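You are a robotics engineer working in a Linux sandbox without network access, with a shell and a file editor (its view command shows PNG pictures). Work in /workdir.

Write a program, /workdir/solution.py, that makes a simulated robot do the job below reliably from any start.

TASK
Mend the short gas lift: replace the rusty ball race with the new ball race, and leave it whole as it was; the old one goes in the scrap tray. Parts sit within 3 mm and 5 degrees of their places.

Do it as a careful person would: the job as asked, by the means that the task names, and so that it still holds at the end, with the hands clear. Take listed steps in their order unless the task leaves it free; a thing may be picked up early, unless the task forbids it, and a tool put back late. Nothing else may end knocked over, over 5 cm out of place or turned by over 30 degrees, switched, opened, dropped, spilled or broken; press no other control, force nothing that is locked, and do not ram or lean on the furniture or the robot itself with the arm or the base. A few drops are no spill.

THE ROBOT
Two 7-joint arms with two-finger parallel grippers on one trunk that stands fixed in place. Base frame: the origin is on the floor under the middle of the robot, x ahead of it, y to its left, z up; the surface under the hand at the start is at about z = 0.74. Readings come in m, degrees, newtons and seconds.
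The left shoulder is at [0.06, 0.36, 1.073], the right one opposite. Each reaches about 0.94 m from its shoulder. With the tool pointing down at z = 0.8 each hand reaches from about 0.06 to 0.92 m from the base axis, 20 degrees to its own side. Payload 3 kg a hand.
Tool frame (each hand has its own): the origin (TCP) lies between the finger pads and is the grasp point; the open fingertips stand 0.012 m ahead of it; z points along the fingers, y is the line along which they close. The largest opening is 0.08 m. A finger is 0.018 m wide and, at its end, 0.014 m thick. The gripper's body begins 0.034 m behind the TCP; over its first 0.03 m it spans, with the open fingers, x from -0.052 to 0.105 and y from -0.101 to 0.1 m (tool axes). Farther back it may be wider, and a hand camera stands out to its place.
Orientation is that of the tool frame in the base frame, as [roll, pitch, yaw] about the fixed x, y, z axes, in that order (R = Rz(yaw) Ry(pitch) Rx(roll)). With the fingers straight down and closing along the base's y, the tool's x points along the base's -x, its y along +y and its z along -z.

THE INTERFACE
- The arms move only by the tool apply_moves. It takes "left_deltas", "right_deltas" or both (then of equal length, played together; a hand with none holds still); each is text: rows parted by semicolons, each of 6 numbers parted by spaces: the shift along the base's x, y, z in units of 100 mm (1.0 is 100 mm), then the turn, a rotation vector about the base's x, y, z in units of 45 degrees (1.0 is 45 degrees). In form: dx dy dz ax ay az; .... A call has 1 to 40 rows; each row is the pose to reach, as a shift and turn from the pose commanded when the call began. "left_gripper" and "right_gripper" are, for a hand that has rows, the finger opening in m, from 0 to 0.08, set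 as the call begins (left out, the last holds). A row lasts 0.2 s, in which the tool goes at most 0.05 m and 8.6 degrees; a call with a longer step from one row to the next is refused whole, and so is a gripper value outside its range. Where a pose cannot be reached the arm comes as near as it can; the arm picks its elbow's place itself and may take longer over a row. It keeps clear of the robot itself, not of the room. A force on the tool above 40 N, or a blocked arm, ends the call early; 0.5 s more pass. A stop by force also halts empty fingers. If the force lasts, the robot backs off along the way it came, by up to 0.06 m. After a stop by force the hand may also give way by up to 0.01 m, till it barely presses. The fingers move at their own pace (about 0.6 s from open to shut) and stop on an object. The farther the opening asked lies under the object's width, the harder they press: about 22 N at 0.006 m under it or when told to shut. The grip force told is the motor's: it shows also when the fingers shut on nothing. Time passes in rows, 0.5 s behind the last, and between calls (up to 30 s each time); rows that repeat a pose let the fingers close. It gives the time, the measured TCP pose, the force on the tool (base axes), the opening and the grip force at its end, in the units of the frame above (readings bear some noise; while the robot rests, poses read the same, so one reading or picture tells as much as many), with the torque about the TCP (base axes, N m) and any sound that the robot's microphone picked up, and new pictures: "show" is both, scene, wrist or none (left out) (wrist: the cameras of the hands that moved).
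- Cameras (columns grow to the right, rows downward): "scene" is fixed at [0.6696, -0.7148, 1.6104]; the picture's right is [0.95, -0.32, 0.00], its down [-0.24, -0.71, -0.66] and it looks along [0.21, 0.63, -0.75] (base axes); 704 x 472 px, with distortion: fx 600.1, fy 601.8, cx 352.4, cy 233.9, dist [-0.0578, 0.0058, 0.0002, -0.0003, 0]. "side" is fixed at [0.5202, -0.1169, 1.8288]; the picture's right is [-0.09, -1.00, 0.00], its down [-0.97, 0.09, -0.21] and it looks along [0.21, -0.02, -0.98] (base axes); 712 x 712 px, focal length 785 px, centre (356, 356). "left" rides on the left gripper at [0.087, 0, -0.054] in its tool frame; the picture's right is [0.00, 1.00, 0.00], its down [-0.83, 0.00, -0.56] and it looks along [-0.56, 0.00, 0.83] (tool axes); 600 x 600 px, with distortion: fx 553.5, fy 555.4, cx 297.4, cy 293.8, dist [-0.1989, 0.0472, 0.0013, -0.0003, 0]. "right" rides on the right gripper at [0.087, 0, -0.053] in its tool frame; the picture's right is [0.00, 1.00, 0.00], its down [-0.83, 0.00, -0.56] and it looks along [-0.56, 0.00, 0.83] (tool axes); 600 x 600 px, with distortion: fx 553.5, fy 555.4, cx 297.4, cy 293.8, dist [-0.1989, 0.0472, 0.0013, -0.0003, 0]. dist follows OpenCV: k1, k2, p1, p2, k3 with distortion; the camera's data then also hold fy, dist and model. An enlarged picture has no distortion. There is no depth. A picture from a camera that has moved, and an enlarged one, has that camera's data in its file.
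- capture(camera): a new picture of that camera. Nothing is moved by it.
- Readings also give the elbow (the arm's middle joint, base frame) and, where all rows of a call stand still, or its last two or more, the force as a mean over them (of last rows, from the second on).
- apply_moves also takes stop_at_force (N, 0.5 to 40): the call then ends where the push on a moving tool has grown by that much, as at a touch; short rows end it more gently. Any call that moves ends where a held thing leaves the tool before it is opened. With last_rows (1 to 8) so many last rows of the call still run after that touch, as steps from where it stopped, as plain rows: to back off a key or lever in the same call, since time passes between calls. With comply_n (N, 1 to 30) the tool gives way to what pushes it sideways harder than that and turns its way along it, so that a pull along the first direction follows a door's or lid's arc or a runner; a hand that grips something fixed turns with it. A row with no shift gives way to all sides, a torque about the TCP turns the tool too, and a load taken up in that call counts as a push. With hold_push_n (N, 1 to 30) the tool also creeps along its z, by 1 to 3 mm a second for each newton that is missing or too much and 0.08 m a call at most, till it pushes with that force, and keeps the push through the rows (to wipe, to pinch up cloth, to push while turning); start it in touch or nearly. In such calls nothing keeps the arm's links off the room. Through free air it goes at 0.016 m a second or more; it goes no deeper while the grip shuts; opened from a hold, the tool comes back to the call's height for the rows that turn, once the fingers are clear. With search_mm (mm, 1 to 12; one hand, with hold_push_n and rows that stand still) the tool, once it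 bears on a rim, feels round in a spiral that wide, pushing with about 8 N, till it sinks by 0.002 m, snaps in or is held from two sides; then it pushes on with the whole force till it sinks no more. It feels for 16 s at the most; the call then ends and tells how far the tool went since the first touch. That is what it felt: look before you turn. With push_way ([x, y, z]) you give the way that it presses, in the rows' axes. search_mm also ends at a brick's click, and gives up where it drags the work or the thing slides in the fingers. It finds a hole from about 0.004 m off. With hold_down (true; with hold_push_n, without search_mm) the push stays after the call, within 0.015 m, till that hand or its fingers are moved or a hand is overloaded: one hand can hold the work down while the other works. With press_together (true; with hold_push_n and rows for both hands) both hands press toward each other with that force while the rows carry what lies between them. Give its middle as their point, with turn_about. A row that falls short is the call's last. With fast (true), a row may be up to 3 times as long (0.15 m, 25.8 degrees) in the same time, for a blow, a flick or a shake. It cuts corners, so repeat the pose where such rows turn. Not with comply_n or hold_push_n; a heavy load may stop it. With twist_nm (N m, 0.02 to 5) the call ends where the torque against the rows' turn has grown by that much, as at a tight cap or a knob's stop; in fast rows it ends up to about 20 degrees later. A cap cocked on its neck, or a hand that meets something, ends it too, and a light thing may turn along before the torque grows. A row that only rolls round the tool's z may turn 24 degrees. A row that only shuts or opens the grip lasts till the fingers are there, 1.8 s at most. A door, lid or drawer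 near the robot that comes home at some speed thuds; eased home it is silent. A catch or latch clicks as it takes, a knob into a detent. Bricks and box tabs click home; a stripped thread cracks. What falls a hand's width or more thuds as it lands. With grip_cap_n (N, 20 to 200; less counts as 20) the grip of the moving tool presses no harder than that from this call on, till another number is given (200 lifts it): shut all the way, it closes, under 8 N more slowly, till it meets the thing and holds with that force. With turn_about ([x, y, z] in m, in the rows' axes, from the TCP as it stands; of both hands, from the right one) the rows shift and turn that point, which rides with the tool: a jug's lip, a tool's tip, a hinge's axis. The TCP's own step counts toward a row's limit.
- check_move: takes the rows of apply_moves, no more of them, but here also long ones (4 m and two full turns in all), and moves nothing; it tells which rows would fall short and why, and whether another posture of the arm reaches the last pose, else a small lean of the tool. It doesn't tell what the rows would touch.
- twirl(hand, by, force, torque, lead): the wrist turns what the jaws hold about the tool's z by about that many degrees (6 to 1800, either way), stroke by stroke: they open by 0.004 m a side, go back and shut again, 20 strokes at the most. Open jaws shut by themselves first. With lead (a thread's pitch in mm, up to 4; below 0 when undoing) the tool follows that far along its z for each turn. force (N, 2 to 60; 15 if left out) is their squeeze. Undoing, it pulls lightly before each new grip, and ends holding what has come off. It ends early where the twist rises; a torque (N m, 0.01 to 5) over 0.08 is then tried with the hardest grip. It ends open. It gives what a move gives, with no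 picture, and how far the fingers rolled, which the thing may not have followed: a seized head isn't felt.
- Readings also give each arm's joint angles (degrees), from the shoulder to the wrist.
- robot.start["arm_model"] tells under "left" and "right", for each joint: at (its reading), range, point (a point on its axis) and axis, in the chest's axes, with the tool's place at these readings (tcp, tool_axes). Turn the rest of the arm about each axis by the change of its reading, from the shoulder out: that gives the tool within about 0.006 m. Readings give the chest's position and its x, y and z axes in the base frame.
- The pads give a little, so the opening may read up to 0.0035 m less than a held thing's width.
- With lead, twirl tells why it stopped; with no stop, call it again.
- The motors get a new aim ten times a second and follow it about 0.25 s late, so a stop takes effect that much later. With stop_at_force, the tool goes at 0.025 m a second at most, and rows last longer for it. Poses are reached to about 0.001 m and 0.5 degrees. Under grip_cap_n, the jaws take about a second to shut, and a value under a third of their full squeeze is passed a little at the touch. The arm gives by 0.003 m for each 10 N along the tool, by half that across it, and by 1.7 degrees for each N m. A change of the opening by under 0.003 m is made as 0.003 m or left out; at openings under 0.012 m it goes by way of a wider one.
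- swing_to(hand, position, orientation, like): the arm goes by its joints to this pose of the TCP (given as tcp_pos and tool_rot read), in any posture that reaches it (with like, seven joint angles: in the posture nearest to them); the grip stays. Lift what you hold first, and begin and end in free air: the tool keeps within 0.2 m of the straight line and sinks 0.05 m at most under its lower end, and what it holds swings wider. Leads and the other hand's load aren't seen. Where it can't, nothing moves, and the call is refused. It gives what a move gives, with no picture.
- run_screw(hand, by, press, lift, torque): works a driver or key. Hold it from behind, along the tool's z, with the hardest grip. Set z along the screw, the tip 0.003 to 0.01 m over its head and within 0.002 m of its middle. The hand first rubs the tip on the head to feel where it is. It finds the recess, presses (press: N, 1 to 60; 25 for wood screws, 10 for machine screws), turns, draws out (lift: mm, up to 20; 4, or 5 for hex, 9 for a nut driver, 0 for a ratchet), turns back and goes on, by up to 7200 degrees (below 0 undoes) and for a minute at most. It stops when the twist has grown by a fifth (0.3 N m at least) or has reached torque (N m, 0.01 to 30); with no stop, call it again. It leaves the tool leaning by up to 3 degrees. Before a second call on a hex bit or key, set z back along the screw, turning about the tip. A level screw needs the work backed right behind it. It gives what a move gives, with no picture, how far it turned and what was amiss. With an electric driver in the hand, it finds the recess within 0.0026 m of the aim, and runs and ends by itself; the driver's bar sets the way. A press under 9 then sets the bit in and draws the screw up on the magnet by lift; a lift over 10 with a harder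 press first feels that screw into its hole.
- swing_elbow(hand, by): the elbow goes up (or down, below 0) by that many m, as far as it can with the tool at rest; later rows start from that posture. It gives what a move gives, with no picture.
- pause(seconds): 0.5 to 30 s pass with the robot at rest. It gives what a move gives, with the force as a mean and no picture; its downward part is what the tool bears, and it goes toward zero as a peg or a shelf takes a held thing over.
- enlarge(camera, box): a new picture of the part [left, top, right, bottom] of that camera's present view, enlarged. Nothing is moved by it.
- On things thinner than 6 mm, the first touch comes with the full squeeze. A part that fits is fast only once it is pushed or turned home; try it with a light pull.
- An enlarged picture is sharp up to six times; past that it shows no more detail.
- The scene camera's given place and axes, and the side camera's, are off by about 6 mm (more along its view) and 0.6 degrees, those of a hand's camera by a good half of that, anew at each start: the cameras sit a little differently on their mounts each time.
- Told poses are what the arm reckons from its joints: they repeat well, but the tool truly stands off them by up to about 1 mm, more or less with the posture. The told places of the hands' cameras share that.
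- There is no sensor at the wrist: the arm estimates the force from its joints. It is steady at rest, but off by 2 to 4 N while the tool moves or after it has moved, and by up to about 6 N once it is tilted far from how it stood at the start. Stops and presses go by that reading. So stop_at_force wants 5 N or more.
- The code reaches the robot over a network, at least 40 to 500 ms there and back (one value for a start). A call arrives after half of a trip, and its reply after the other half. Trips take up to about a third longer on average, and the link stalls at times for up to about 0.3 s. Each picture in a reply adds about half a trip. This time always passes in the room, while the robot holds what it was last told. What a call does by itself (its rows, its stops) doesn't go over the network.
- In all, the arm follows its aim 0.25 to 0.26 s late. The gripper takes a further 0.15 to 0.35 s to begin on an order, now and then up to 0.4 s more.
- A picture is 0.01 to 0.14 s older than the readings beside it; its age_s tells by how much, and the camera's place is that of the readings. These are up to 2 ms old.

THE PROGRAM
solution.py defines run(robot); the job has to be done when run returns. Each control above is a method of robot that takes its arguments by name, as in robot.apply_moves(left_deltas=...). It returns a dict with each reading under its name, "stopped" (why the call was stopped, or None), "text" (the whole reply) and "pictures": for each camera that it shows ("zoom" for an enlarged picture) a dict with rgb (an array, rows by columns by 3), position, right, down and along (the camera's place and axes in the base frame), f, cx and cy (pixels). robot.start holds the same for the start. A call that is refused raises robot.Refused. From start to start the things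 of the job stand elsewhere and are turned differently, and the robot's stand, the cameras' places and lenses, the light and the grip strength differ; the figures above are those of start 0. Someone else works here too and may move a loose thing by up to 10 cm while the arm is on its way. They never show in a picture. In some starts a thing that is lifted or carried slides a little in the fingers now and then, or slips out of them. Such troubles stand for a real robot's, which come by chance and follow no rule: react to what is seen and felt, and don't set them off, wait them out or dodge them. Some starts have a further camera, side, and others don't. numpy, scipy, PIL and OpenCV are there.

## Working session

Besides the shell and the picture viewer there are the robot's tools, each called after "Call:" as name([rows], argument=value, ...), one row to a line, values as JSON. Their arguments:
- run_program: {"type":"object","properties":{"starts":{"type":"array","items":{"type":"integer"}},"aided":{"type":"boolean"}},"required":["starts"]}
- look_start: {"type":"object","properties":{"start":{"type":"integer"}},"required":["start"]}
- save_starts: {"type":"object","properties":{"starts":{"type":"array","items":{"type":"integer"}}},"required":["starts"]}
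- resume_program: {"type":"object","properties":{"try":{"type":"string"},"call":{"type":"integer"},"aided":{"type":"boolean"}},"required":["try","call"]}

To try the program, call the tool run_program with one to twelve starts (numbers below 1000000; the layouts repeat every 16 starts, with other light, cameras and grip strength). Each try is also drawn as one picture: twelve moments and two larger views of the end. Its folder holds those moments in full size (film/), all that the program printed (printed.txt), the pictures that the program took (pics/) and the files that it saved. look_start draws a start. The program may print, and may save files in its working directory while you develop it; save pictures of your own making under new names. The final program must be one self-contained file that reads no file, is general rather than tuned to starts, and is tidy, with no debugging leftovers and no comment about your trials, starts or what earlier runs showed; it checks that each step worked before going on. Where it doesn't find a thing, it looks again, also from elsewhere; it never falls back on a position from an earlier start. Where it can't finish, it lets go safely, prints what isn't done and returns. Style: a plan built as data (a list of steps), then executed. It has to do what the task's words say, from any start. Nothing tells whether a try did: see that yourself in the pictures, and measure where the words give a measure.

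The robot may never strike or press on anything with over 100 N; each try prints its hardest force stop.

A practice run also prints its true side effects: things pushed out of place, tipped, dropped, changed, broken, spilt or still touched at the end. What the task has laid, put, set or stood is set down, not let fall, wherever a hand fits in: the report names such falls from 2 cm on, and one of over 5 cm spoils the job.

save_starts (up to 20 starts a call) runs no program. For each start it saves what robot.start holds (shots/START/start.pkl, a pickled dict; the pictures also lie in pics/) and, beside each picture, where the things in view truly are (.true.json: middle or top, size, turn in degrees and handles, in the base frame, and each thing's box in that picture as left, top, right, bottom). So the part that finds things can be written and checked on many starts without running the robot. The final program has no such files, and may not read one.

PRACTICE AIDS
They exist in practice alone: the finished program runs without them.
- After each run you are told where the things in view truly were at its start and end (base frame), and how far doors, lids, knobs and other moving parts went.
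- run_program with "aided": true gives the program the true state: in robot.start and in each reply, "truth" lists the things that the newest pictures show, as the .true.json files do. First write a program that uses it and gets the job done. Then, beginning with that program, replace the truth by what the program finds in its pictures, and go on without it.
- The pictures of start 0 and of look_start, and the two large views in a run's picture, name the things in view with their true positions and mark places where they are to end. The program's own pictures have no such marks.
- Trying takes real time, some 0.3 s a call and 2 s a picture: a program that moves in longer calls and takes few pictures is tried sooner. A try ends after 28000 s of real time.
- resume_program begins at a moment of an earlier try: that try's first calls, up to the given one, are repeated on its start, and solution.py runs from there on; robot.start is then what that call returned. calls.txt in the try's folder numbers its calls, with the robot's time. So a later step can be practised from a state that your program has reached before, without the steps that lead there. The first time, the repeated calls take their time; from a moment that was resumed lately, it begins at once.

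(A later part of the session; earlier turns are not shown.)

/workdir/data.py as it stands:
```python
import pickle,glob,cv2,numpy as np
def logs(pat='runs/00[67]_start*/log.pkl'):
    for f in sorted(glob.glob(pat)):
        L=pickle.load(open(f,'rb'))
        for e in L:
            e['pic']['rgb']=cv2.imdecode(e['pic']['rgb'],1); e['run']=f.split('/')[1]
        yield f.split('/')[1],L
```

```bash
cd /workdir && sed -n 680,1100p core.py; cat harness.py build.sh
```

```text
            choices.append((cost.min(), hand, poses[cost.argmin()]))
        return min(choices, key=lambda choice: choice[0])[1:]

    def crowding(self, part, spots):
        """A cost for how near other things, and their bays, are to each spot."""
        tall = part.neck > 0
        wishes = [(self.lift, 0.13)] + [(spot, 0.08) for spot in self.taken_spots]
        if self.tray is not None:
            wishes.append((self.tray, 0.18 if tall else 0.12))
        for other in self.parts.values():
            if other is not part and other.middle is not None:
                kept = other.bay if self.on_rod(other) else other.middle
                wishes += [] if kept is None else [(kept, 0.16 if tall or other.neck else 0.07)]
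        return sum(100 * np.maximum(1 - apart(spots, point) / wish, 0) ** 2 for point, wish in wishes)

    def bay(self, part):
        """A bare spot for the part: near the lift, away from the table's edge and easy to reach."""
        if part.bay is None:
            room, edge = (ndimage.distance_transform_edt(mask)[::8, ::8] * CELL for mask in (self.bare, ~self.outside))
            free = room > part.shape.radius + 0.012
            spots = np.c_[GRID[::8, ::8][free], np.full(free.sum(), self.table)]
            cost = self.crowding(part, spots) + 12 * apart(spots, self.lift) + 8 * np.maximum(1 - edge[free] / 0.13, 0)
            cost += 40 * np.maximum(np.min([apart(spots, hand.shoulder) for hand in self.hands], 0) - 0.75, 0)
            grip, obstacles = (part.shape.height / 2 + part.neck + 0.01) * UP, self.obstacles(part)
            order = np.argsort(cost)[:60]
            for k in order:
                ease = sorted(self.rate(hand, self.orientations(hand, spots[k] + grip, (0, 10, 20)), 0.05, obstacles).min()
                              for hand in self.hands)
                cost[k] += ease[0] + 0.1 * min(ease[1], 10)
            if not np.isfinite(cost[order]).any():
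                raise Stuck("there is no room on the table")
            part.bay = spots[order[cost[order].argmin()]]
        return part.bay

    def way(self, hand, goal):
        """Legs to the goal: straight up, across at the least height that clears everything, straight down."""
        count = int(max(apart(hand.pose, goal) / 0.015, np.abs(goal[3:] - hand.pose[3:]).max() / 8)) + 2
        line = np.linspace(hand.pose, goal, count)
        part, obstacles = hand.load, [o for o in self.obstacles(hand.load) if o.sure]
        if part:
            cargo = hand.hold.middle + part.spine()[:, None] * hand.hold.axis
            turns = frames(line)
            floor = self.table + 0.035 + part.shape.depth(turns @ hand.hold.axis) - (turns @ hand.hold.middle)[:, 2]
        else:
            floor = np.maximum(line[:, 2], self.table + ROD_HEIGHT + 0.03)
        line[:, 2] = floor
        for _ in range(30):
            centres, radii = hand.balls(line, max(hand.opening, 0.04))
            radii += np.where(np.arange(len(radii)) < FINGERS, 0.008, 0.018)
            if part:
                centres = np.hstack([centres, line[:, None, :3] + cargo @ turns.transpose(0, 2, 1)])
                radii = np.r_[radii, [part.shape.radius + 0.005] * len(cargo)]
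            gaps = np.min([centres[..., 2] - self.table] + [o.distance(centres) for o in obstacles], 0) - radii
            line[:, 2] += 0.01 * (gaps.min(1) < 0)
        needed = ndimage.maximum_filter1d(np.where(line[:, 2] > floor, line[:, 2], 0), 3)
        bridged = np.minimum(np.maximum.accumulate(needed), np.maximum.accumulate(needed[::-1])[::-1])
        line[:, 2] = np.maximum(floor, bridged)
        return line[0], line, goal


# ---------------------------------------------------------------- the job

@dataclass(eq=False)
class Lookout:
    hand: Hand
    pose: np.ndarray
    known_edges: np.ndarray = 0.0    # the edges seen from here at the survey


LOOKOUTS = [(0.57, 0.1, 0), (0.71, 0.2, -15), (0.57, 0.35, 0), (0.57, 0.6, 0)]    # x, y to the hand's own side, tilt
ATTEMPTS = 8


class Job:
    def __init__(self, robot):
        self.robot = robot
        self.sounds = []
        self.hands = [Hand(robot, side, self.sounds) for side in ("left", "right")]
        self.bench = Bench(self.hands)
        self.lookouts = [Lookout(hand, np.array([x, y * hand.sign, 1.1, 0, tilt, 0]))
                         for hand in self.hands for x, y, tilt in LOOKOUTS]

    # -- moving

    def travel(self, hand, goal, opening=None):
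        """Bring a hand to a pose, with the other one out of the way."""
        for other in self.hands:
            if other is not hand and not alike(other.pose, other.rest):
                other.follow(*self.bench.way(other, other.rest))
        legs = [goal] if alike(hand.pose, goal) else self.bench.way(hand, goal)
        hand.follow(*legs, pace=CARRYING if hand.load else BRISK, opening=opening)

    def back_off(self):
        """After a setback: let go of what cannot be carried, and rise straight up."""
        for hand in self.hands:
            if hand.pose[2] < self.bench.table + ROD_HEIGHT + 0.03 and not hand.load:
                hand.grip(min(hand.opening + 0.01, 0.06))
                hand.follow(raised(hand.pose, 0.04), pace=CARRYING)

    # -- looking

    def visit(self, lookout):
        self.travel(lookout.hand, lookout.pose, 0.08)
        return lookout.hand.look()

    def nearest_lookouts(self, point):
        point = self.bench.lift if point is None else point
        return sorted(self.lookouts, key=lambda lookout: apart(lookout.pose + [0.12, 0, 0, 0, 0, 0], point))

    def watch(self, hand, part):
        """Look at a part that should be under the hand, and note where it really is; returns the picture."""
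        bench = self.bench
        view = hand.look(part.middle, 0.045 + 0.6 * part.neck)
        for shift in (0.005, (0.014, 0.014, 0.006)):
            sighting = locate(view, part.shape, part.middle, part.axis, shift, 0.3)
            if part.confirms(view, sighting):
                part.seen_at(sighting)
                return view
        sighting = None if bench.on_rod(part) else self.recognise(part, view, part.middle, 0.016)
        part.lost = True
        if not sighting:
            raise Setback("the part is not where it was")
        part.seen_at(sighting)
        return view

    def watch_tray(self, hand):
        for rise in (0.0, 0.12):
            hand.follow(raised(hand.pose, rise), pace=CARRYING)
            if self.bench.find_tray([hand.look()]):
                return
        self.bench.tray = None

    def watch_load(self, hand):
        """Note how the part sits in the fingers, for it may have slid or swung there; returns the picture."""
        view = hand.look(hand.pose[:3] - 0.018 * UP, 0.04 + hand.load.neck / 2)
        for swing in (0, 30, -30, 60, -60):
            turn = hand.frame @ Rotation.from_euler("y", swing, degrees=True).as_matrix()
            sighting = locate(view, hand.load.shape, hand.pose[:3] + turn @ hand.hold.middle, turn @ hand.hold.axis, 0.005, 0.3)
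            if sighting.match > GOOD_MATCH:
                hand.hold = Sighting((sighting.middle - hand.pose[:3]) @ hand.frame, sighting.axis @ hand.frame, sighting.match)
                break
        return view

    def recognise(self, part, view, spot, shift):
        """Try each way in which the part may rest on the line of sight through a spot."""
        faces = [UP] if part.reversible else [UP, -UP]
        sides = [level(yaw) for yaw in range(0, 180 * len(faces), 30)]
        found = []
        for axis in faces + sides:
            height = self.bench.table + 0.006 + part.shape.depth(axis)
            middle = spot + (view.eye - spot) * (height - spot[2]) / (view.eye[2] - spot[2])
            sighting = locate(view, part.shape, middle, axis, (shift, shift, 0.007), 0.3)
            others = [p for p in self.bench.parts.values() if p is not part and not p.lost]
            if part.confirms(view, sighting) and all(np.linalg.norm(p.middle - sighting.middle) > 0.006 for p in others):
                found.append(sighting)
                if part.reversible and sighting.match > 0.6:
                    break
        return max(found, key=lambda sighting: sighting.match, default=None)

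    def suspects(self, part, lookout, view):
        """Spots in a lookout's picture that have new edges and the part's colour, the likeliest first."""
        size = max(part.shape.radius, part.shape.height / 3)
        height = self.bench.table + size / 2
        edges = (view.roughness() > SHARP) * (1 - 0.85 * lookout.known_edges)
        fresh, tint = (cv2.GaussianBlur(view.overhead(image, height), (0, 0), 0.7 * size / CELL)
                       for image in (edges, view.likeness(COLOURS[part.colour])))
        score = fresh * (0.15 + tint) * size / 0.013
        for other in self.bench.parts.values():
            if other is not part and not other.lost:
                score *= view.overhead(view.silhouette(other.shape, other.middle, other.axis), height) < 0.5
        while score.max() > 0:
            spot = np.r_[GRID.reshape(-1, 2)[score.argmax()], height]
            yield score.max(), spot
            score *= apart(GRID, spot) > 2 * size

    def search_rod(self, hand, part):
        """Whether the part is on the rod: in its seat, or caught higher up."""
        bench = self.bench
        view = hand.look(bench.lift + (part.seat + 0.015) * UP, 0.035 + part.neck)
        found = [locate(view, part.shape, bench.lift + height * UP, UP, (0.004, 0.004, 0.005), 0.3)
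                 for height in np.arange(part.seat + 0.003, part.seat + 0.045, 0.01)]
        return max((s for s in found if part.confirms(view, s)), key=lambda s: s.match, default=None)

    def search(self, part):
        """Look for a lost part from one lookout after another, first for clear signs of it and then for faint ones."""
        self.hands[0].read(self.robot.pause(seconds=2))
        for least, most in ((0.12, 3), (0.03, 6)):
            for number, lookout in enumerate(self.nearest_lookouts(part.middle)):
                hand, view = lookout.hand, self.visit(lookout)
                sighting = None
                if number < 3 and part.middle is not None and apart(part.middle, self.bench.lift) < 0.04:
                    sighting = self.search_rod(hand, part)
                for _, (score, spot) in zip(range(most), self.suspects(part, lookout, view)):
                    if not sighting and score > least:
                        closer = hand.look(spot, 0.035 + 1.5 * part.neck)
                        sighting = self.recognise(part, closer, spot, 0.01 + part.neck / 3)
                if sighting:
                    part.seen_at(sighting)
                    return
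        raise Stuck("the part is nowhere to be seen")

    def search_tray(self):
        if not any(self.bench.find_tray([self.visit(lookout)]) for lookout in self.nearest_lookouts(self.bench.tray)):
            raise Stuck("the scrap tray is nowhere to be seen")

    # -- taking and putting

    def low_things(self, part, view):
        """Pins, edges and the like round a part that lies on the bench, as obstacles for the fingertips."""
        ground = part.middle[2] - part.shape.depth(part.axis)
        steps = np.arange(-0.04, 0.04, 0.0015)
        grid = np.stack(np.meshgrid(steps, steps), -1) + part.middle[:2]
        own = ndimage.binary_dilation(view.silhouette(part.shape, part.middle, part.axis), iterations=14)
        marked = view.overhead((view.roughness() > 0.6 * SHARP) & ~own, ground + 0.003, grid) > 0.5
        return [Obstacle(grid[marked], 0.0, ground + 0.007, sure=False)] if marked.any() else []

    def take(self, part, place):
        """Pick a part up, in a way that suits the place it is to go to; returns the hand."""
        bench, width = self.bench, 2 * part.shape.radius
        clutter, looked = [], None
        for _ in range(6):
            on_rod = bench.on_rod(part)
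            opening = width + (0.018 if on_rod or part.neck else 0.011)
            hand, grasp, hold = bench.plan(part, place, opening, clutter)
            hover = raised(grasp, max(0.04, (bench.table + ROD_HEIGHT + 0.03 - grasp[2]) * on_rod))
            if looked is hand and alike(hand.pose, hover):
                break
            part.shunned.append((hand.side, grasp))
            self.travel(hand, hover, opening)
            part.shunned.pop()
            view, looked = self.watch(hand, part), hand
            if bench.on_rod(part):
                bench.refine_lift(part)
            else:
                clutter += self.low_things(part, view)
        else:
            raise Setback("the part does not keep still")
        part.shunned.append((hand.side, grasp))
        if hand.follow(hover, grasp, pace=GENTLE, touch=7):
            if hand.pose[2] > grasp[2] + 0.0025:
                raise Setback("a finger met something")
            hand.follow(raised(hand.pose, 0.001))
        hand.grip(0)
        if not width - 0.0045 < hand.opening < width + 0.0025:
            raise Setback("the fingers did not close on the part")
        part.shunned.pop()
        hand.load, hand.hold, part.lost = part, hold, True
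        rise = bench.clear_of_rod(part) - part.middle[2] if on_rod else 0.035
        hand.follow(raised(hand.pose, rise), pace=(0.002, 0.002) if on_rod and part.shape is CAP else (0.008, 0.008))
        return hand

    def thread(self, hand, pose):
        """Lower the held part over the rod, giving way sideways; tells whether it got down to its seat."""
        aim = raised(pose, -0.003)
        hand.follow(np.r_[pose[:2], hand.pose[2], pose[3:]], aim, pace=GENTLE, touch=10)
        for _ in range(3):
            if hand.pose[2] < pose[2] + 0.005:
                break
            pushed_to = hand.pose[:2]
            hand.follow(np.r_[2 * pushed_to - aim[:2], hand.pose[2], aim[3:]], pace=GENTLE, touch=10)
            aim[:2] = pushed_to
            hand.follow(aim, pace=(0.002, 0.002), touch=10)
        return hand.pose[2] < pose[2] + 0.005

    def put(self, hand, place):
        """Set the held part down at the place or, if the hand cannot do that, in its bay; then look at it."""
        bench, part = self.bench, hand.load
        self.watch_load(hand)
        looked = False
        for _ in range(10):
            cost, pose = bench.release(hand, part, hand.hold, place)
            if not np.isfinite(cost):
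                if place == "bay":
                    part.bay = None
                    bench.taken_spots += [] if pose is None else [pose]
                place, looked = "bay", False
                continue
            rise = {"rod": bench.clear_of_rod(part) - bench.table - part.seat, "tray": 0.08, "bay": 0.035}[place]
            hover = raised(pose, rise)
            if not (looked and alike(hand.pose, hover)):
                self.travel(hand, hover)
                view, looked = self.watch_load(hand), True
                if place == "rod" and not part.neck:
                    tip = locate(view, ROD_TIP, bench.lift + ROD_HEIGHT * UP, UP, (0.003, 0.003, 0.001))
                    bench.lift[:2] = tip.middle[:2] if tip.match > GOOD_MATCH else bench.lift[:2]
                if place == "tray":
                    self.watch_tray(hand)
                continue
            if place == "rod":
                down = self.thread(hand, pose)
            else:
                touched = hand.follow(hover, raised(pose, -0.008), pace=GENTLE, touch=6)
                down = touched and hand.pose[2] < pose[2] + 0.005
                if not down and place == "bay":
                    bench.taken_spots.append(part.bay)
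                    part.bay = None
            if down:
                break
            hand.follow(np.r_[hand.pose[:2], hover[2], hand.pose[3:]], pace=CARRYING)
            looked = False
        else:
            raise Setback("the part would not go down")
        self.let_go(hand, place)

    def let_go(self, hand, place):
        bench, part, hand.load = self.bench, hand.load, None
        axis = hand.frame @ hand.hold.axis
        part.seen_at(Sighting(hand.pose[:3] + hand.frame @ hand.hold.middle, UP if axis[2] > 0.9 else axis, 0.0))
        hand.grip(2 * part.shape.radius + 0.012)
        rise = {"rod": max(bench.table + ROD_HEIGHT + 0.03 - hand.pose[2], 0.04), "tray": 0.08, "bay": 0.04}[place]
        hand.follow(raised(hand.pose, rise), pace=CARRYING)
        self.watch(hand, part)
        if place == "tray":
            self.watch_tray(hand)

    # -- the steps

    def survey(self):
        """Look over the whole bench from the lookouts, and set each camera right on the way."""
        bench, views = self.bench, []
        for lookout in self.lookouts:
            view = self.visit(lookout)
            shift = lookout.hand.camera_shift
            if lookout.hand.camera_match < 0.7:
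                lookout.hand.calibrate()
            view.eye += lookout.hand.frame @ (lookout.hand.camera_shift - shift)
            lookout.known_edges = ndimage.binary_dilation(view.roughness() > 0.7 * SHARP, iterations=2)
            views.append(view)
        bench.map_table(views)
        bench.find_lift(views)
        if bench.lift is None:
            for lookout in self.lookouts:
                lookout.pose += [-0.04, 0.03, 0.04, 0, 0, 0]
            raise Setback("the lift is not in sight")
        bench.find_tray(views)
        bench.find_new_race(views)
        bench.bay(bench.parts["tube"])

    def bring(self, name, place):
        """Get a part to its place: "rod", "tray", or "bay" for a free spot on the table."""
        bench, part = self.bench, self.bench.parts[name]
        for _ in range(4):
            hand = next((hand for hand in self.hands if hand.load is part), None)
            if not hand:
                if place == "tray" and bench.tray is None:
                    self.search_tray()
                if part.lost:
                    self.search(part)
                if bench.is_at(part, place):
                    return
                if part.bay is not None and bench.crowding(part, part.bay) > 10:
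                    part.bay = None
                hand = self.take(part, place)
            self.put(hand, place)
        if not bench.is_at(part, place):
            raise Setback("the part is not in its place")

    def clicked(self):
        """Whether the cap has snapped on since it last came off."""
        sounds = " ".join(self.sounds)
        return sounds.rfind("snap") > sounds.rfind("pop")

    def press(self, name):
        """Push the cap home with the closed fingertips, harder and harder till it clicks."""
        bench, part = self.bench, self.bench.parts[name]
        self.bring(name, "rod")
        if self.clicked():
            return
        hand, pose = bench.pressing_pose(part)
        self.travel(hand, raised(pose, 0.025))
        hand.grip(0)
        hand.follow(raised(pose, -0.004), pace=GENTLE, touch=10)
        pushed = 0.0
        while not self.clicked() and pushed < 0.035:
            step = 0.003 if hand.force[2] < 32 else 0.01
            hand.nudge(-step)
            pushed += step
            if hand.stopped:
                break
        hand.nudge(pushed + 0.03)
        hand.grip(0.04)
        self.watch(hand, part)
        if not (self.clicked() and bench.is_at(part, "rod")):
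            raise Setback("the cap did not click home")

    def recheck(self, name, place):
        """Look afresh for a part that was placed earlier, and bring it back if it has been moved."""
        self.bench.parts[name].lost = True
        if place == "tray":
            self.search_tray()
        self.bring(name, place)

    def withdraw(self):
        """Set down whatever is still held, and take both hands away."""
        for hand in self.hands:
            if hand.load:
                self.put(hand, "bay")
            if not alike(hand.pose, hand.rest):
                hand.follow(*self.bench.way(hand, hand.rest))

    def perform(self, action, *arguments):
        """Do one step, starting it over after each setback."""
        for attempt in range(ATTEMPTS):
            try:
                if attempt:
                    self.back_off()
                return action(self, *arguments)
            except (Setback, self.robot.Refused) as setback:
                reason = setback
        raise Stuck(reason)


PLAN = [
    ("look over the bench", Job.survey),
    ("pull the cap off", Job.bring, "cap", "bay"),
    ("take the top washer off", Job.bring, "top washer", "bay"),
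    ("take the outer tube off", Job.bring, "tube", "bay"),
    ("take the upper washer off", Job.bring, "upper washer", "bay"),
    ("put the rusty race in the scrap tray", Job.bring, "rusty race", "tray"),
    ("fit the new race", Job.bring, "new race", "rod"),
    ("fit the upper washer", Job.bring, "upper washer", "rod"),

# ================= dev harness =================
import pickle, time, traceback, sys
np.set_printoptions(suppress=True, linewidth=220, precision=4)
_log=open('log.txt','w'); _T=[0.0]; _truth=[[]]; _views=[]; _job=[None]
def log(*a): print('%6.1f'%_T[0],*a,file=_log,flush=True)
def note(*a): log(*a); print('%6.1f'%_T[0],*a)
def _near(m):
    c=[o for o in _truth[0] if 'centre' in o and o['name']!='scrap tray']
    if not c: return ''
    o=min(c,key=lambda o:np.linalg.norm(np.array(o['centre'])-m)); return 'TRUE %s err %s tilt %s'%(o['name'],((m-o['centre'])*1000).round(1),o.get('tilt'))
class Proxy:
    def __init__(s,r): s.r=r; s.start=r.start; s.Refused=r.Refused
    def __getattr__(s,k):
        f=getattr(s.r,k)
        def g(**kw):
            try: r=f(**kw)
            except s.Refused as e: note('REFUSED',k,str(e)[:200]); raise
            if 't' in r: _T[0]=r['t']
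            if r.get('pictures') and 'truth' in r: _truth[0]=r['truth']
            if k=='apply_moves':
                sd='left' if 'left_deltas' in kw else 'right'; n=kw[sd+'_deltas'].count(';')+1
                log(' ',sd[0],'n',n,'g',kw.get(sd+'_gripper'),'f',kw.get('stop_at_force'),np.array(r[sd+'_tcp_pos']),np.array(r[sd+'_tool_rot']).round(0),'F',r[sd+'_contact_force'],'w',r[sd+'_grip_width'],'q',np.array(r[sd+'_joint angles']).round().astype(int),(r['stopped'] or '')[:90],r.get('heard',''),[v for q,v in r.items() if q.startswith('hardest')] or '')
            return r
        return g
def _wrap(cls,name,before=None,after=None):
    f=getattr(cls,name)
    def g(*a,**k):
        if before: before(*a,**k)
        t=time.process_time(); r=f(*a,**k)
        if after: after(r,time.process_time()-t,*a,**k)
        return r
    setattr(cls,name,g)
def _name(p): return next(k for k,v in _job[0].bench.parts.items() if v is p)
def _look(r,dt,h,*a):
    r.id=len(_views); _views.append(dict(jpg=cv2.imencode('.png',r.rgb.astype(np.uint8))[1],eye=r.eye.copy(),axes=r.axes,focal=r.focal,centre=r.centre,dist=r.dist,white=r.white,truth=_truth[0],pose=h.pose,side=h.side,t=_T[0],fits=[]))
_wrap(Hand,'look',after=_look)
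_locate=locate
def locate(view,shape,middle,axis,shift,lean=0.0):
    t=time.process_time(); s=_locate(view,shape,middle,axis,shift,lean); nm=next(k for k in('WASHER','RACE','CAP','TUBE','ROD_TIP') if globals()[k] is shape)
    ins=view.silhouette(shape,s.middle,s.axis); col=np.median(view.colours()[ins],0).round(2) if ins.any() else None
    _views[view.id]['fits'].append((nm,middle,axis,s.middle,s.axis,s.match))
    log('    fit v%d'%view.id,nm,s.middle,s.axis.round(2),'m %.2f'%s.match,'d',((s.middle-middle)*1000).round(1),'col',col,_near(s.middle) if s.match>0.35 and nm!='ROD_TIP' else '','%.1fs'%(time.process_time()-t)); return s
_wrap(Hand,'calibrate',after=lambda r,dt,h:log('calib',h.side,h.camera_shift*1000,h.camera_match,h.white))
_wrap(Bench,'plan',after=lambda r,dt,b,p,pl,*a:log('  plan',_name(p),pl,r[0].side,r[1],'%.1fs'%dt))
_wrap(Bench,'find_tray',after=lambda r,dt,b,v:log('  tray',r,b.tray,[(o.get('centre',o.get('top')),o.get('yaw')) for o in _truth[0] if o['name']=='scrap tray'],'%.1fs'%dt))
_wrap(Bench,'find_new_race',after=lambda r,dt,b,v:log('  lift',b.lift,'race',b.parts['new race'].middle))
_wrap(Job,'take',before=lambda j,p,pl:log('TAKE',_name(p),pl,p.middle,p.axis))
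_wrap(Job,'put',before=lambda j,h,pl:log('PUT',_name(h.load),pl,'bay',h.load.bay))
_wrap(Job,'thread',after=lambda r,dt,j,h,p:log('  thread',r,((h.pose-p)[:3]*1000).round(1),h.force))
_wrap(Job,'search',before=lambda j,p:log('SEARCH',_name(p),p.middle),after=lambda r,dt,j,p:note('found',_name(p),p.middle,p.axis.round(2),'%.0fs'%dt))
_wrap(Job,'perform',before=lambda j,a,*b:(_job.__setitem__(0,j),log('==== STEP',a.__name__,b)))
_sus=Job.suspects
def _suspects(j,p,l,v):
    for sc,sp in _sus(j,p,l,v): log('   suspect v%d'%v.id,'%.3f'%sc,sp); yield sc,sp
Job.suspects=_suspects
def _init(s,*a): Exception.__init__(s,*a); note(type(s).__name__.upper(),*a)
Setback.__init__=_init; Stuck.__init__=_init
_run=run
def run(robot):
    try: _run(Proxy(robot))
    except Exception: note(traceback.format_exc()[-1500:])
    finally: pickle.dump(_views,open('views.pkl','wb')); note('end cpu %.0f'%time.process_time())
#!/bin/sh
cat core.py harness.py "$@" > solution.py && python3 -c "import ast;ast.parse(open('solution.py').read())"
```

```bash
cd /workdir && sed -n 1095,1130p core.py; ls runs; ls runs/009*; grep -h -A12 "TAKE new race" runs/009_start0/log.txt | cut -c1-260 | head -60
```

```text
    ("take the top washer off", Job.bring, "top washer", "bay"),
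    ("take the outer tube off", Job.bring, "tube", "bay"),
    ("take the upper washer off", Job.bring, "upper washer", "bay"),
    ("put the rusty race in the scrap tray", Job.bring, "rusty race", "tray"),
    ("fit the new race", Job.bring, "new race", "rod"),
    ("fit the upper washer", Job.bring, "upper washer", "rod"),
    ("fit the outer tube", Job.bring, "tube", "rod"),
    ("fit the top washer", Job.bring, "top washer", "rod"),
    ("set the cap on the rod", Job.bring, "cap", "rod"),
    ("press the cap home", Job.press, "cap"),
    ("see that the rusty race is still in the tray", Job.recheck, "rusty race", "tray"),
]


def run(robot):
    job = Job(robot)
    for number, (words, *step) in enumerate(PLAN):
        try:
            job.perform(*step)
        except Stuck as reason:
            print(f"Could not {words}: {reason}.")
            print("Not done:", "; ".join(later[0] for later in PLAN[number:]))
            break
    else:
        print("The gas lift is whole again with the new race; the rusty one is in the scrap tray.")
    try:
        job.perform(Job.withdraw)
    except Stuck as reason:
        print(f"Could not take the hands away: {reason}.")
002_start0
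003_start0
004_start0
005_start0
006_start0
007_start1
007_start11
007_start13
007_start2
007_start3
007_start4
007_start5
007_start8
008_start10
008_start12
008_start14
008_start15
008_start16
008_start6
008_start7
008_start9
009_start0
009_start1
009_start11
009_start3
009_start4
009_start8
runs/009_start0:
calls.txt
film
film.png
log.txt
pics
printed.txt
solution.py
views.pkl

runs/009_start1:
calls.txt
film
film.png
log.txt
pics
printed.txt
solution.py
views.pkl

runs/009_start11:
calls.txt
film
film.png
log.txt
pics
printed.txt
solution.py
views.pkl

runs/009_start3:
calls.txt
film
film.png
log.txt
pics
printed.txt
solution.py
views.pkl

runs/009_start4:
calls.txt
film
film.png
log.txt
pics
printed.txt
solution.py
views.pkl

runs/009_start8:
calls.txt
film
film.png
log.txt
pics
printed.txt
solution.py
views.pkl
 166.7 TAKE new race rod [ 0.88  -0.292  0.752] [0. 0. 1.]
 166.7   plan new race rod right [ 0.88   -0.292   0.7638  0.     15.      0.    ] 0.0s
 171.2   l n 17 g None f None [0.4497 0.3798 1.1493] [-180.   -0.  180.] F [-2.1, -0.4, 2.2] w 0.0376 q [ -5 -30   2 137   1  74  -4]   
 175.8   r n 19 g 0.0366 f None [ 0.8806 -0.2919  0.8038] [180.  15. 180.] F [-0.2, 2.3, -1.8] w 0.0365 q [ 2 65  5 59 -8 41  9]   
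 175.8     fit v32 RACE [ 0.8826 -0.291   0.7519] [0. 0. 1.] m 0.69 d [ 2.6  1.  -0.1] col [-0.54 -0.48 -0.61] TRUE ball race err [ 0.6  1.  -0.1] tilt 0 0.3s
 175.8   plan new race rod right [ 0.8826 -0.291   0.7636 45.     15.      0.    ] 0.0s
 180.5   r n 17 g 0.0366 f None [ 0.8827 -0.2911  0.8044] [-180.   15. -135.] F [-1.9, 1.1, -0.2] w 0.0365 q [ -6  70  17  51  -7  49 -42]   
 180.5     fit v33 RACE [ 0.882  -0.2905  0.7521] [0. 0. 1.] m 0.72 d [-0.6  0.5  0.2] col [-0.53 -0.49 -0.63] TRUE ball race err [-0.   1.5  0.1] tilt 0 0.3s
 180.5   plan new race rod right [  0.882   -0.2905   0.7641 135.     -20.       0.    ] 0.0s
 183.4   r n 28 g 0.0366 f None [ 0.8808 -0.2919  0.9514] [-180.    9. -121.] F [-0.6, 0.5, -0.4] w 0.0365 q [ -2  68  18  30  -9  77 -54]   
 183.4 SETBACK the arm did not get where it was sent
 184.4   r n 1 g 0.0465 f None [ 0.8808 -0.292   0.9516] [-180.    9. -121.] F [-0.5, 0.4, -0.4] w 0.0464 q [ -2  68  18  30  -9  77 -54]   
 185.5   r n 3 g None f None [ 0.8788 -0.2917  0.9712] [-180.    9. -121.] F [-0.1, 0.9, -0.4] w 0.0464 q [ -1  69  16  26  -8  80 -54]   
--
 185.5 TAKE new race rod [ 0.882  -0.2905  0.7521] [0. 0. 1.]
 185.5   plan new race rod right [ 0.882  -0.2905  0.7638 -0.     15.      0.    ] 0.0s
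 189.9   r n 16 g 0.0366 f None [ 0.8817 -0.2908  0.8042] [180.  15. 180.] F [-1.9, -0.1, -0.5] w 0.0365 q [ 7 66 -3 59  2 40  4]   
 189.9     fit v34 RACE [ 0.8825 -0.2913  0.7515] [0. 0. 1.] m 0.72 d [ 0.5 -0.7 -0.6] col [-0.54 -0.48 -0.59] TRUE ball race err [ 0.5  0.7 -0.5] tilt 0 0.3s
 189.9   plan new race rod right [ 0.8825 -0.2913  0.7633 45.     15.      0.    ] 0.0s
 194.7   r n 17 g 0.0366 f None [ 0.8826 -0.2901  0.8029] [-180.   15. -135.] F [0.2, 1.8, -1.0] w 0.0365 q [ -2  70  10  51   2  49 -45]   
 194.7     fit v35 RACE [ 0.8816 -0.2906  0.7523] [0. 0. 1.] m 0.73 d [-0.9  0.6  0.8] col [-0.53 -0.49 -0.64] TRUE ball race err [-0.4  1.4  0.3] tilt 0 0.3s
 194.7   plan new race rod right [ 0.8816 -0.2906  0.7641 45.     15.      0.    ] 0.0s
 198.2   r n 12 g None f 7 [ 0.8814 -0.2915  0.7651] [-180.   15. -135.] F [-0.8, 1.5, -1.2] w 0.0365 q [ -1  75  10  47   2  48 -46]   
 199.4   r n 1 g 0.0 f None [ 0.8812 -0.2916  0.7646] [-180.   15. -135.] F [0.3, 1.9, -1.4] w 0.0233 q [ -1  75  10  46   2  48 -46]   
 200.4   r n 2 g None f None [ 0.8812 -0.2917  0.7642] [-180.   15. -135.] F [0.3, 1.9, -1.4] w 0.0233 q [ -1  75  10  46   2  48 -46]   
 202.1   r n 5 g None f None [ 0.8815 -0.2917  0.7987] [ 180.   15. -135.] F [0.3, 1.0, -0.9] w 0.0233 q [ -2  70  10  51   2  49 -45]   
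 202.1 PUT new race rod bay None
```

```bash
cd /workdir && for s in 0 1 3 4 8 11; do echo == $s; grep -h -A14 "STEP press" runs/009_start$s/log.txt | cut -c1-200; done; grep -h hardest runs/009*/printed.txt | head; nproc
```

```text
== 0
 323.3 ==== STEP press ('cap',)
 323.3 ==== STEP recheck ('rusty race', 'tray')
 327.0   r n 12 g None f None [ 0.4497 -0.3804  1.1499] [180.  -0. 180.] F [-1.3, 2.0, 1.7] w 0.0341 q [  1 -30  -4 137  -2  74  -1]   
 330.4   l n 11 g 0.08 f None [0.5709 0.0999 1.1004] [-180.   -0.  180.] F [-1.8, 0.7, -0.8] w 0.0801 q [  6   4  21 110  -1  67  28]   
 330.4   tray True [ 0.7227  0.0751 89.1272] [([0.725, 0.075, 0.744], -90.0), ([0.725, 0.075, 0.753], -90.0)] 0.2s
 330.4 SEARCH rusty race [0.7237 0.0739 0.7479]
 334.3   l n 1 g 0.08 f None [0.5699 0.1004 1.0997] [180.   0. 180.] F [-0.5, 0.1, 2.4] w 0.0801 q [  6   3  21 110  -2  67  28]   
 334.3    suspect v58 0.272 [0.724  0.074  0.7464]
 334.3     fit v59 RACE [0.7241 0.0728 0.7474] [0. 0. 1.] m 0.70 d [ 1.9 -1.3 -2. ] col [ 0.41 -0.35 -0.7 ] TRUE rusty ball race err [ 1.1 -1.2 -0.6] tilt 0 0.3s
 334.3    suspect v58 0.056 [0.958  0.394  0.7464]
 334.3    suspect v58 0.045 [0.954  0.42   0.7464]
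 334.3 found rusty race [0.7241 0.0728 0.7474] [0. 0. 1.] 1s
 334.3 ==== STEP withdraw ()
 338.1   l n 11 g None f None [0.4499 0.3798 1.1503] [-180.    0. -180.] F [-0.5, -0.2, 0.0] w 0.0801 q [ -4 -30   1 137   1  74  -3]   
 338.1 end cpu 24
== 1
 337.0 ==== STEP press ('cap',)
 338.3   r n 1 g None f None [0.6654 0.0244 0.9658] [-180.   -0. -150.] F [-2.1, -0.1, 0.6] w 0.0338 q [ 11  39  28  82 -20  64  13]   
 339.7   r n 1 g 0.0 f None [0.6655 0.0245 0.9661] [-180.   -0. -150.] F [-2.3, 0.1, 0.9] w 0.0 q [ 11  39  28  82 -20  64  13]   
 341.9   r n 8 g None f 10 [0.666  0.0247 0.9409] [-180.    0. -150.] F [-2.5, -1.3, 9.1] w 0.0 q [ 12  41  28  83 -20  61  13]   
 342.7   r n 1 g None f None [0.666  0.0247 0.9409] [-180.    0. -150.] F [-2.5, -2.4, 14.2] w 0.0 q [ 12  41  28  83 -20  61  13]   
 343.5   r n 1 g None f None [0.666  0.0246 0.9408] [-180.    0. -150.] F [-3.8, -3.6, 19.1] w 0.0 q [ 12  41  28  83 -20  61  13]   
 344.3   r n 1 g None f None [0.6661 0.0246 0.9407] [-180.    0. -150.] F [-5.4, -4.8, 24.0] w 0.0 q [ 12  41  27  83 -20  61  13]   
 345.1   r n 1 g None f None [0.6661 0.0246 0.9406] [-180.    0. -150.] F [-6.6, -5.7, 27.3] w 0.0 q [ 12  41  27  83 -20  61  13]   
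 345.9   r n 1 g None f None [0.6658 0.0245 0.9397] [-180.    0. -150.] F [-8.4, -7.2, 30.6] w 0.0 q [ 12  41  27  83 -20  61  13]  snap 
 347.5   r n 5 g None f None [0.665  0.0243 0.9673] [ 180.   -0. -150.] F [-1.0, -0.1, -0.4] w 0.0 q [ 12  39  28  82 -19  64  12]   
 348.9   r n 1 g 0.04 f None [0.6657 0.0242 0.9672] [ 180.   -0. -150.] F [-1.1, 0.5, 0.9] w 0.04 q [ 12  39  28  82 -19  64  12]   
 348.9     fit v55 CAP [0.6656 0.0245 0.9201] [0. 0. 1.] m 0.57 d [ 0.2  0.  -1.2] col [ 0.87 -0.13 -0.98] TRUE retaining cap err [ 0.6 -0.5  0.1] tilt 0 0.3s
 348.9 ==== STEP recheck ('rusty race', 'tray')
 353.3   r n 16 g None f None [ 0.4495 -0.3801  1.1502] [-180.    0.  180.] F [-1.4, 2.0, 2.3] w 0.04 q [-17 -31  12 137   6  74  -8]   
 356.5   l n 11 g 0.08 f None [0.5696 0.0991 1.1001] [ 180.    0. -180.] F [0.1, -1.2, 0.2] w 0.0798 q [  6   3  21 110  -2  66  28]   
== 3
 399.1 ==== STEP press ('cap',)
 401.0   l n 1 g None f None [0.6655 0.0738 0.9661] [-180.   -0.  180.] F [-0.6, 2.0, 0.5] w 0.034 q [13 28 14 97 -8 57 30]   
 402.7   l n 1 g 0.0 f None [0.6654 0.0738 0.9661] [-180.   -0.  180.] F [0.2, 1.5, 0.3] w 0.0 q [13 28 14 97 -7 57 30]   
 405.1   l n 8 g None f 10 [0.6657 0.0746 0.9414] [-180.    0.  180.] F [-0.2, 2.3, 7.2] w 0.0 q [14 29 14 98 -8 54 30]   
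 406.1   l n 1 g None f None [0.6655 0.0745 0.9413] [-180.    0.  180.] F [-1.2, 2.9, 12.8] w 0.0 q [14 29 14 98 -8 53 30]   
 407.2   l n 1 g None f None [0.6656 0.0746 0.9413] [-180.    0.  180.] F [-2.9, 3.9, 18.0] w 0.0 q [14 29 13 98 -8 53 30]   
 408.2   l n 1 g None f None [0.6657 0.0746 0.9412] [-180.    0. -180.] F [-4.7, 4.9, 23.2] w 0.0 q [14 29 13 98 -8 53 30]   
 409.3   l n 1 g None f None [0.6652 0.075  0.9402] [-180.    0. -180.] F [-7.7, 5.7, 26.5] w 0.0 q [14 29 13 98 -8 53 30]  snap 
 411.1   l n 5 g None f None [0.665  0.074  0.9674] [-180.    0.  180.] F [-0.2, -0.4, 0.7] w 0.0 q [13 27 14 97 -7 57 30]   
 412.5   l n 1 g 0.04 f None [0.6651 0.0741 0.9674] [-180.    0.  180.] F [-0.1, -0.4, 0.8] w 0.04 q [13 27 14 97 -7 57 30]   
 412.5     fit v58 CAP [0.6653 0.0744 0.9205] [0. 0. 1.] m 0.66 d [ 0.2  0.3 -1.3] col [ 0.95 -0.11 -0.62] TRUE retaining cap err [ 0.3 -0.6  0.5] tilt 0 0.3s
 412.5 ==== STEP recheck ('rusty race', 'tray')
 416.1   l n 7 g 0.08 f None [0.7099 0.2004 1.1   ] [ 180.  -15. -180.] F [-0.7, 1.5, 2.8] w 0.0799 q [ 5 34 11 63 -2 98 16]   
 416.1   tray True [  0.7939   0.1065 -19.4443] [([0.795, 0.104, 0.744], -19.0), ([0.795, 0.104, 0.753], -19.0)] 0.2s
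 416.1 SEARCH rusty race [0.7925 0.1038 0.7483]
== 4
 360.8 ==== STEP press ('cap',)
 362.6   l n 1 g None f None [ 0.6649 -0.0256  0.9653] [-180.    0.  120.] F [-3.4, 2.1, 0.7] w 0.0335 q [ 11  39  28  82 -19  64 -17]   
 364.2   l n 1 g 0.0 f None [ 0.6649 -0.0256  0.9653] [-180.    0.  120.] F [-3.4, 2.0, 0.8] w 0.0 q [ 11  39  28  82 -19  64 -17]   
 367.0   l n 8 g None f 10 [ 0.6653 -0.0255  0.9404] [180.  -0. 120.] F [-3.7, 0.2, 2.7] w 0.0 q [ 12  41  27  83 -20  62 -16] stopped in row 8 (left hand): the force on the tool changed by as much as
 368.0   l n 1 g None f None [ 0.6654 -0.0255  0.9403] [180.  -0. 120.] F [-5.0, 1.2, 7.1] w 0.0 q [ 12  41  27  83 -20  61 -16]   
 369.1   l n 1 g None f None [ 0.6653 -0.0255  0.9401] [180.   0. 120.] F [-4.3, 1.0, 11.5] w 0.0 q [ 12  41  27  83 -20  61 -16]   
 370.1   l n 1 g None f None [ 0.6652 -0.0254  0.9391] [180.  -0. 120.] F [-7.9, 4.2, 15.0] w 0.0 q [ 12  41  27  83 -20  61 -16]  snap 
 371.7   l n 4 g None f None [ 0.6648 -0.0248  0.9702] [180.  -0. 120.] F [-3.0, 1.7, 0.2] w 0.0 q [ 12  39  28  82 -19  64 -17]   
 373.7   l n 1 g 0.04 f None [ 0.6647 -0.0249  0.97  ] [180.  -0. 120.] F [-2.7, 1.8, 0.2] w 0.04 q [ 12  39  28  82 -19  64 -17]   
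 373.7     fit v54 CAP [ 0.6644 -0.0254  0.9195] [0. 0. 1.] m 0.73 d [-0.6  0.1 -1.2] col [ 0.98 -0.13 -0.77] TRUE retaining cap err [-0.6 -0.4 -0.5] tilt 0 0.3s
 373.7 ==== STEP recheck ('rusty race', 'tray')
 378.0   l n 11 g 0.08 f None [0.57   0.0996 1.1003] [-180.    0. -180.] F [-3.6, 1.0, 2.2] w 0.0799 q [  5   3  23 111  -1  66  28]   
 378.0   tray True [ 0.7178  0.1729 89.9779] [([0.725, 0.175, 0.744], -90.0), ([0.725, 0.175, 0.753], -90.0)] 0.2s
 378.0 SEARCH rusty race [0.7247 0.1761 0.747 ]
 382.5   l n 1 g 0.08 f None [0.5706 0.1005 1.0998] [180.  -0. 180.] F [-3.5, 2.6, 1.1] w 0.0799 q [  5   4  23 110  -2  67  28]   
== 8
 327.0 ==== STEP press ('cap',)
 332.0   r n 18 g None f None [ 0.4503 -0.3806  1.1495] [ 180.    0. -180.] F [-0.4, -1.2, 0.7] w 0.0343 q [ -2 -30  -1 137   0  73  -3]   
 335.4   l n 14 g None f None [0.7151 0.0754 0.9643] [ 180.   -0. -180.] F [-1.6, 0.1, 2.0] w 0.0391 q [ 11  36  16  83 -11  62  30]   
 336.7   l n 1 g 0.0 f None [0.7152 0.0756 0.9647] [180.  -0. 180.] F [-1.9, 0.4, 0.3] w 0.0 q [ 11  36  16  83 -11  62  30]   
 338.9   l n 8 g None f 10 [0.7153 0.0754 0.9411] [-180.    0. -180.] F [-3.7, 1.5, 8.7] w 0.0 q [ 11  38  16  84 -11  59  30]   
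 339.7   l n 1 g None f None [0.7153 0.0754 0.941 ] [-180.    0.  180.] F [-4.9, 2.9, 13.8] w 0.0 q [ 11  38  16  84 -12  59  30]   
 340.5   l n 1 g None f None [0.7152 0.0755 0.9393] [180.   0. 180.] F [-6.3, 3.8, 17.5] w 0.0 q [ 11  38  16  84 -12  59  30]  snap 
 341.9   l n 4 g None f None [0.7148 0.0757 0.965 ] [180.   0. 180.] F [0.0, -0.1, 0.4] w 0.0 q [ 11  36  16  83 -11  62  29]   
 343.4   l n 1 g 0.04 f None [0.7147 0.0757 0.9653] [180.   0. 180.] F [0.0, -0.3, 0.5] w 0.0401 q [ 11  36  16  83 -11  62  29]   
 343.4     fit v55 CAP [0.7152 0.0748 0.9199] [0. 0. 1.] m 0.68 d [ 0.2 -0.7 -0.2] col [ 0.93 -0.11 -0.74] TRUE retaining cap err [ 0.2 -0.2 -0.1] tilt 0 0.3s
 343.4 ==== STEP recheck ('rusty race', 'tray')
 346.3   l n 7 g 0.08 f None [0.7098 0.2    1.1008] [180. -15. 180.] F [1.2, 1.2, 0.1] w 0.0799 q [ 3 34 16 64 -4 97 17]   
 346.3   tray True [ 0.7716  0.2753 89.2148] [([0.775, 0.275, 0.744], -90.0), ([0.775, 0.275, 0.753], -90.0)] 0.2s
 346.3 SEARCH rusty race [0.7758 0.2761 0.7478]
 350.1   l n 1 g 0.08 f None [0.7106 0.2006 1.0993] [-180.  -15. -180.] F [1.1, 0.9, 1.2] w 0.0799 q [ 3 35 15 64 -4 97 17]   
== 11
 386.4 ==== STEP press ('cap',)
 387.7   l n 1 g None f None [ 0.6653 -0.0762  0.9658] [-180.   -0.  120.] F [-1.1, 0.0, 0.5] w 0.0337 q [ 16  46  31  70 -23  70 -14]   
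 388.9   l n 1 g 0.0 f None [ 0.6649 -0.0767  0.9664] [-180.   -0.  120.] F [-1.5, -1.2, 0.3] w 0.0 q [ 16  46  31  70 -23  69 -14]   
 391.3   l n 8 g None f 10 [ 0.6656 -0.0764  0.9416] [-180.   -0.  120.] F [-1.1, -1.3, 2.6] w 0.0 q [ 16  48  30  72 -24  67 -14] stopped in row 8 (left hand): the force on the tool changed by as muc
 392.1   l n 1 g None f None [ 0.6657 -0.0766  0.9415] [-180.   -0.  120.] F [-1.1, -1.3, 6.4] w 0.0 q [ 16  48  30  72 -24  67 -14]   
 393.0   l n 1 g None f None [ 0.6657 -0.0768  0.9414] [180.   0. 120.] F [-0.9, -1.9, 10.2] w 0.0 q [ 16  48  30  72 -24  66 -13]   
 393.8   l n 1 g None f None [ 0.6657 -0.0768  0.9413] [180.   0. 120.] F [-2.2, -0.9, 14.5] w 0.0 q [ 16  48  30  72 -24  66 -13]   
 394.6   l n 1 g None f None [ 0.6658 -0.0767  0.9412] [180.   0. 120.] F [-3.6, 0.1, 19.3] w 0.0 q [ 16  48  30  72 -24  66 -13]   
 395.4   l n 1 g None f None [ 0.6657 -0.0766  0.94  ] [180.   0. 120.] F [-4.5, 1.0, 21.8] w 0.0 q [ 16  48  30  72 -24  66 -13]  snap 
 397.3   l n 5 g None f None [ 0.6652 -0.0767  0.9713] [-180.    0.  120.] F [-0.4, -1.5, 0.8] w 0.0 q [ 16  46  30  70 -22  69 -14]   
 398.5   l n 1 g 0.04 f None [ 0.6652 -0.0767  0.9712] [-180.    0.  120.] F [-0.6, -1.5, 0.5] w 0.0399 q [ 16  46  30  70 -22  69 -14]   
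 398.5     fit v67 CAP [ 0.6663 -0.0762  0.9206] [0. 0. 1.] m 0.75 d [ 0.8  0.1 -0.9] col [ 0.96 -0.12 -0.92] TRUE retaining cap err [ 1.3 -1.2  0.6] tilt 0 0.3s
 398.5 ==== STEP recheck ('rusty race', 'tray')
 402.3   l n 11 g 0.08 f None [0.57   0.1004 1.1004] [ 180.    0. -180.] F [-0.9, -0.7, 1.0] w 0.0799 q [  2   3  25 110  -2  67  28]   
 402.3   tray True [ 0.7275  0.126  88.9575] [([0.725, 0.125, 0.744], -90.0), ([0.725, 0.125, 0.753], -90.0)] 0.2s
2
```

```bash
cd /workdir && cat t9.py | head -60; cat t8.py | head -50; cat mont.py
```

```text
import pickle,json,time,sys
from core import *
from mont import mont
np.set_printoptions(suppress=True,precision=3,linewidth=200)
class R: pass
ims=[]
for n,c in ((1,'scene'),(4,'scene'),(11,'scene'),(0,'side'),(5,'side'),(14,'side')):
    r=R(); r.start=pickle.load(open(f'shots/{n}/start.pkl','rb')); job=Job(r)
    v=View(r.start['pictures'][c]); im=v.rgb[:,:,::-1].astype(np.uint8).copy()
    for h in job.hands:
        C,rad=h.balls(h.pose[None],0.08)
        for p,q in zip(C[0],rad):
            u=v.pixels(p); cv2.circle(im,tuple(int(k) for k in u),int(q*v.focal[0]/((p-v.eye)@v.axes[2])),(0,0,255),1)
    ims.append(im if c=='scene' else im[240:])
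cv2.imwrite('v/a.png',mont(ims,3,(660,440)))
def bench(n):
    r=R(); r.start=pickle.load(open(f'shots/{n}/start.pkl','rb')); job=Job(r); b=job.bench
    T={o['name']:o for c in('side','scene','left','right') for o in json.load(open(f'shots/{n}/pics/000_{c}.true.json'))['things']}
    b.lift=np.r_[T['outer tube']['centre'][:2],0.74]; b.others=Obstacle([[2,2]],0,0.8,False)
    t=T.get('scrap tray'); b.tray=np.r_[t.get('centre',t.get('top'))[:2],t['yaw']] if t else np.r_[b.lift[:2]+[.06,.2],90]
    b.parts['new race'].seen_at(Sighting(np.array(T['ball race']['centre']),UP,1))
    b.parts['rusty race'].seen_at(Sighting(b.lift+UP*.15,UP,1))
    return job,b
if __name__=='__main__':
  for n in range(16):
    job,b=bench(n)
    for k,pl in (('rusty race','tray'),('new race','rod')):
        t=time.time(); p=b.parts[k]; p.bay=b.lift+[0,-.28,0]; h,g,hold=b.plan(p,pl,0.04,[]); c,q=b.release(h,p,hold,pl)
        print(n,k,h.side,g,'%.1f'%c,q,'%.1fs'%(time.time()-t))
import pickle,json,time,sys
from core import *
import core
from data import logs
from mont import mont
np.set_printoptions(suppress=True,precision=3,linewidth=200)
class R: pass
ims=[]
for run,L in logs('runs/008_start*/log.pkl'):
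    n=int(run.split('start')[1])%16
    r=R(); r.start=pickle.load(open(f'shots/{n}/start.pkl','rb'))
    job=Job(r); b=job.bench
    S=[e for e in L if e['label'][0]=='survey']; views=[]; W={}
    for e in S:
        W.setdefault(e['side'],np.median(View(e['pic']).colours()[:400],(0,1))); views.append(View(e['pic'],0,W[e['side']]))
    t=time.time(); b.map_table(views); b.find_lift(views); t1=time.time(); b.find_tray(views); t2=time.time(); b.find_new_race(views)
    T={o['name']:o for e in S for o in e['truth']}
    print(run,'lift',b.lift[:2]-T['outer tube']['centre'][:2],'tray',b.tray,T['scrap tray'].get('top',T['scrap tray'].get('centre')),T['scrap tray'].get('yaw'),'race',b.parts['new race'].middle-T['ball race']['centre'],t1-t,t2-t1)
    im=np.dstack([b.bare*200,~b.outside*120,b.bare*0]).astype(np.uint8)
    px=lambda p:(int((p[1]+.9)/CELL),int((p[0]-.4)/CELL))
    for p in b.others.tree.data: cv2.circle(im,px(p),1,(0,0,255),-1)
    for k in ('tube','cap','top washer','upper washer'):
        t=time.time(); s=b.bay(b.parts[k]); print('   ',k,s-b.lift,round(time.time()-t,1)); cv2.circle(im,px(s),int(b.parts[k].shape.radius/CELL),(255,255,255),1)
    ims.append(im[:,100:-150])
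cv2.imwrite('v/a.png',mont(ims,2))
import sys,cv2,numpy as np
def mont(ims,cols,size=None,labels=None):
    if size: ims=[cv2.resize(i,size,interpolation=cv2.INTER_AREA) for i in ims]
    h=max(i.shape[0] for i in ims); w=max(i.shape[1] for i in ims)
    rows=(len(ims)+cols-1)//cols
    M=np.zeros((rows*h,cols*w,3),np.uint8)
    for k,i in enumerate(ims):
        r,c=divmod(k,cols); M[r*h:r*h+i.shape[0],c*w:c*w+i.shape[1]]=i
        if labels: cv2.putText(M,str(labels[k]),(c*w+4,r*h+18),0,0.6,(0,255,255),2)
    return M
if __name__=='__main__':
    out,cols,w=sys.argv[1],int(sys.argv[2]),int(sys.argv[3]); fs=sys.argv[4:]
    ims=[cv2.imread(f) for f in fs]
    ims=[cv2.resize(i,(w,int(i.shape[0]*w/i.shape[1])),interpolation=cv2.INTER_AREA) for i in ims]
    cv2.imwrite(out,mont(ims,cols,None,[f.replace('/pics','').replace('.png','')[-22:] for f in fs]))
```

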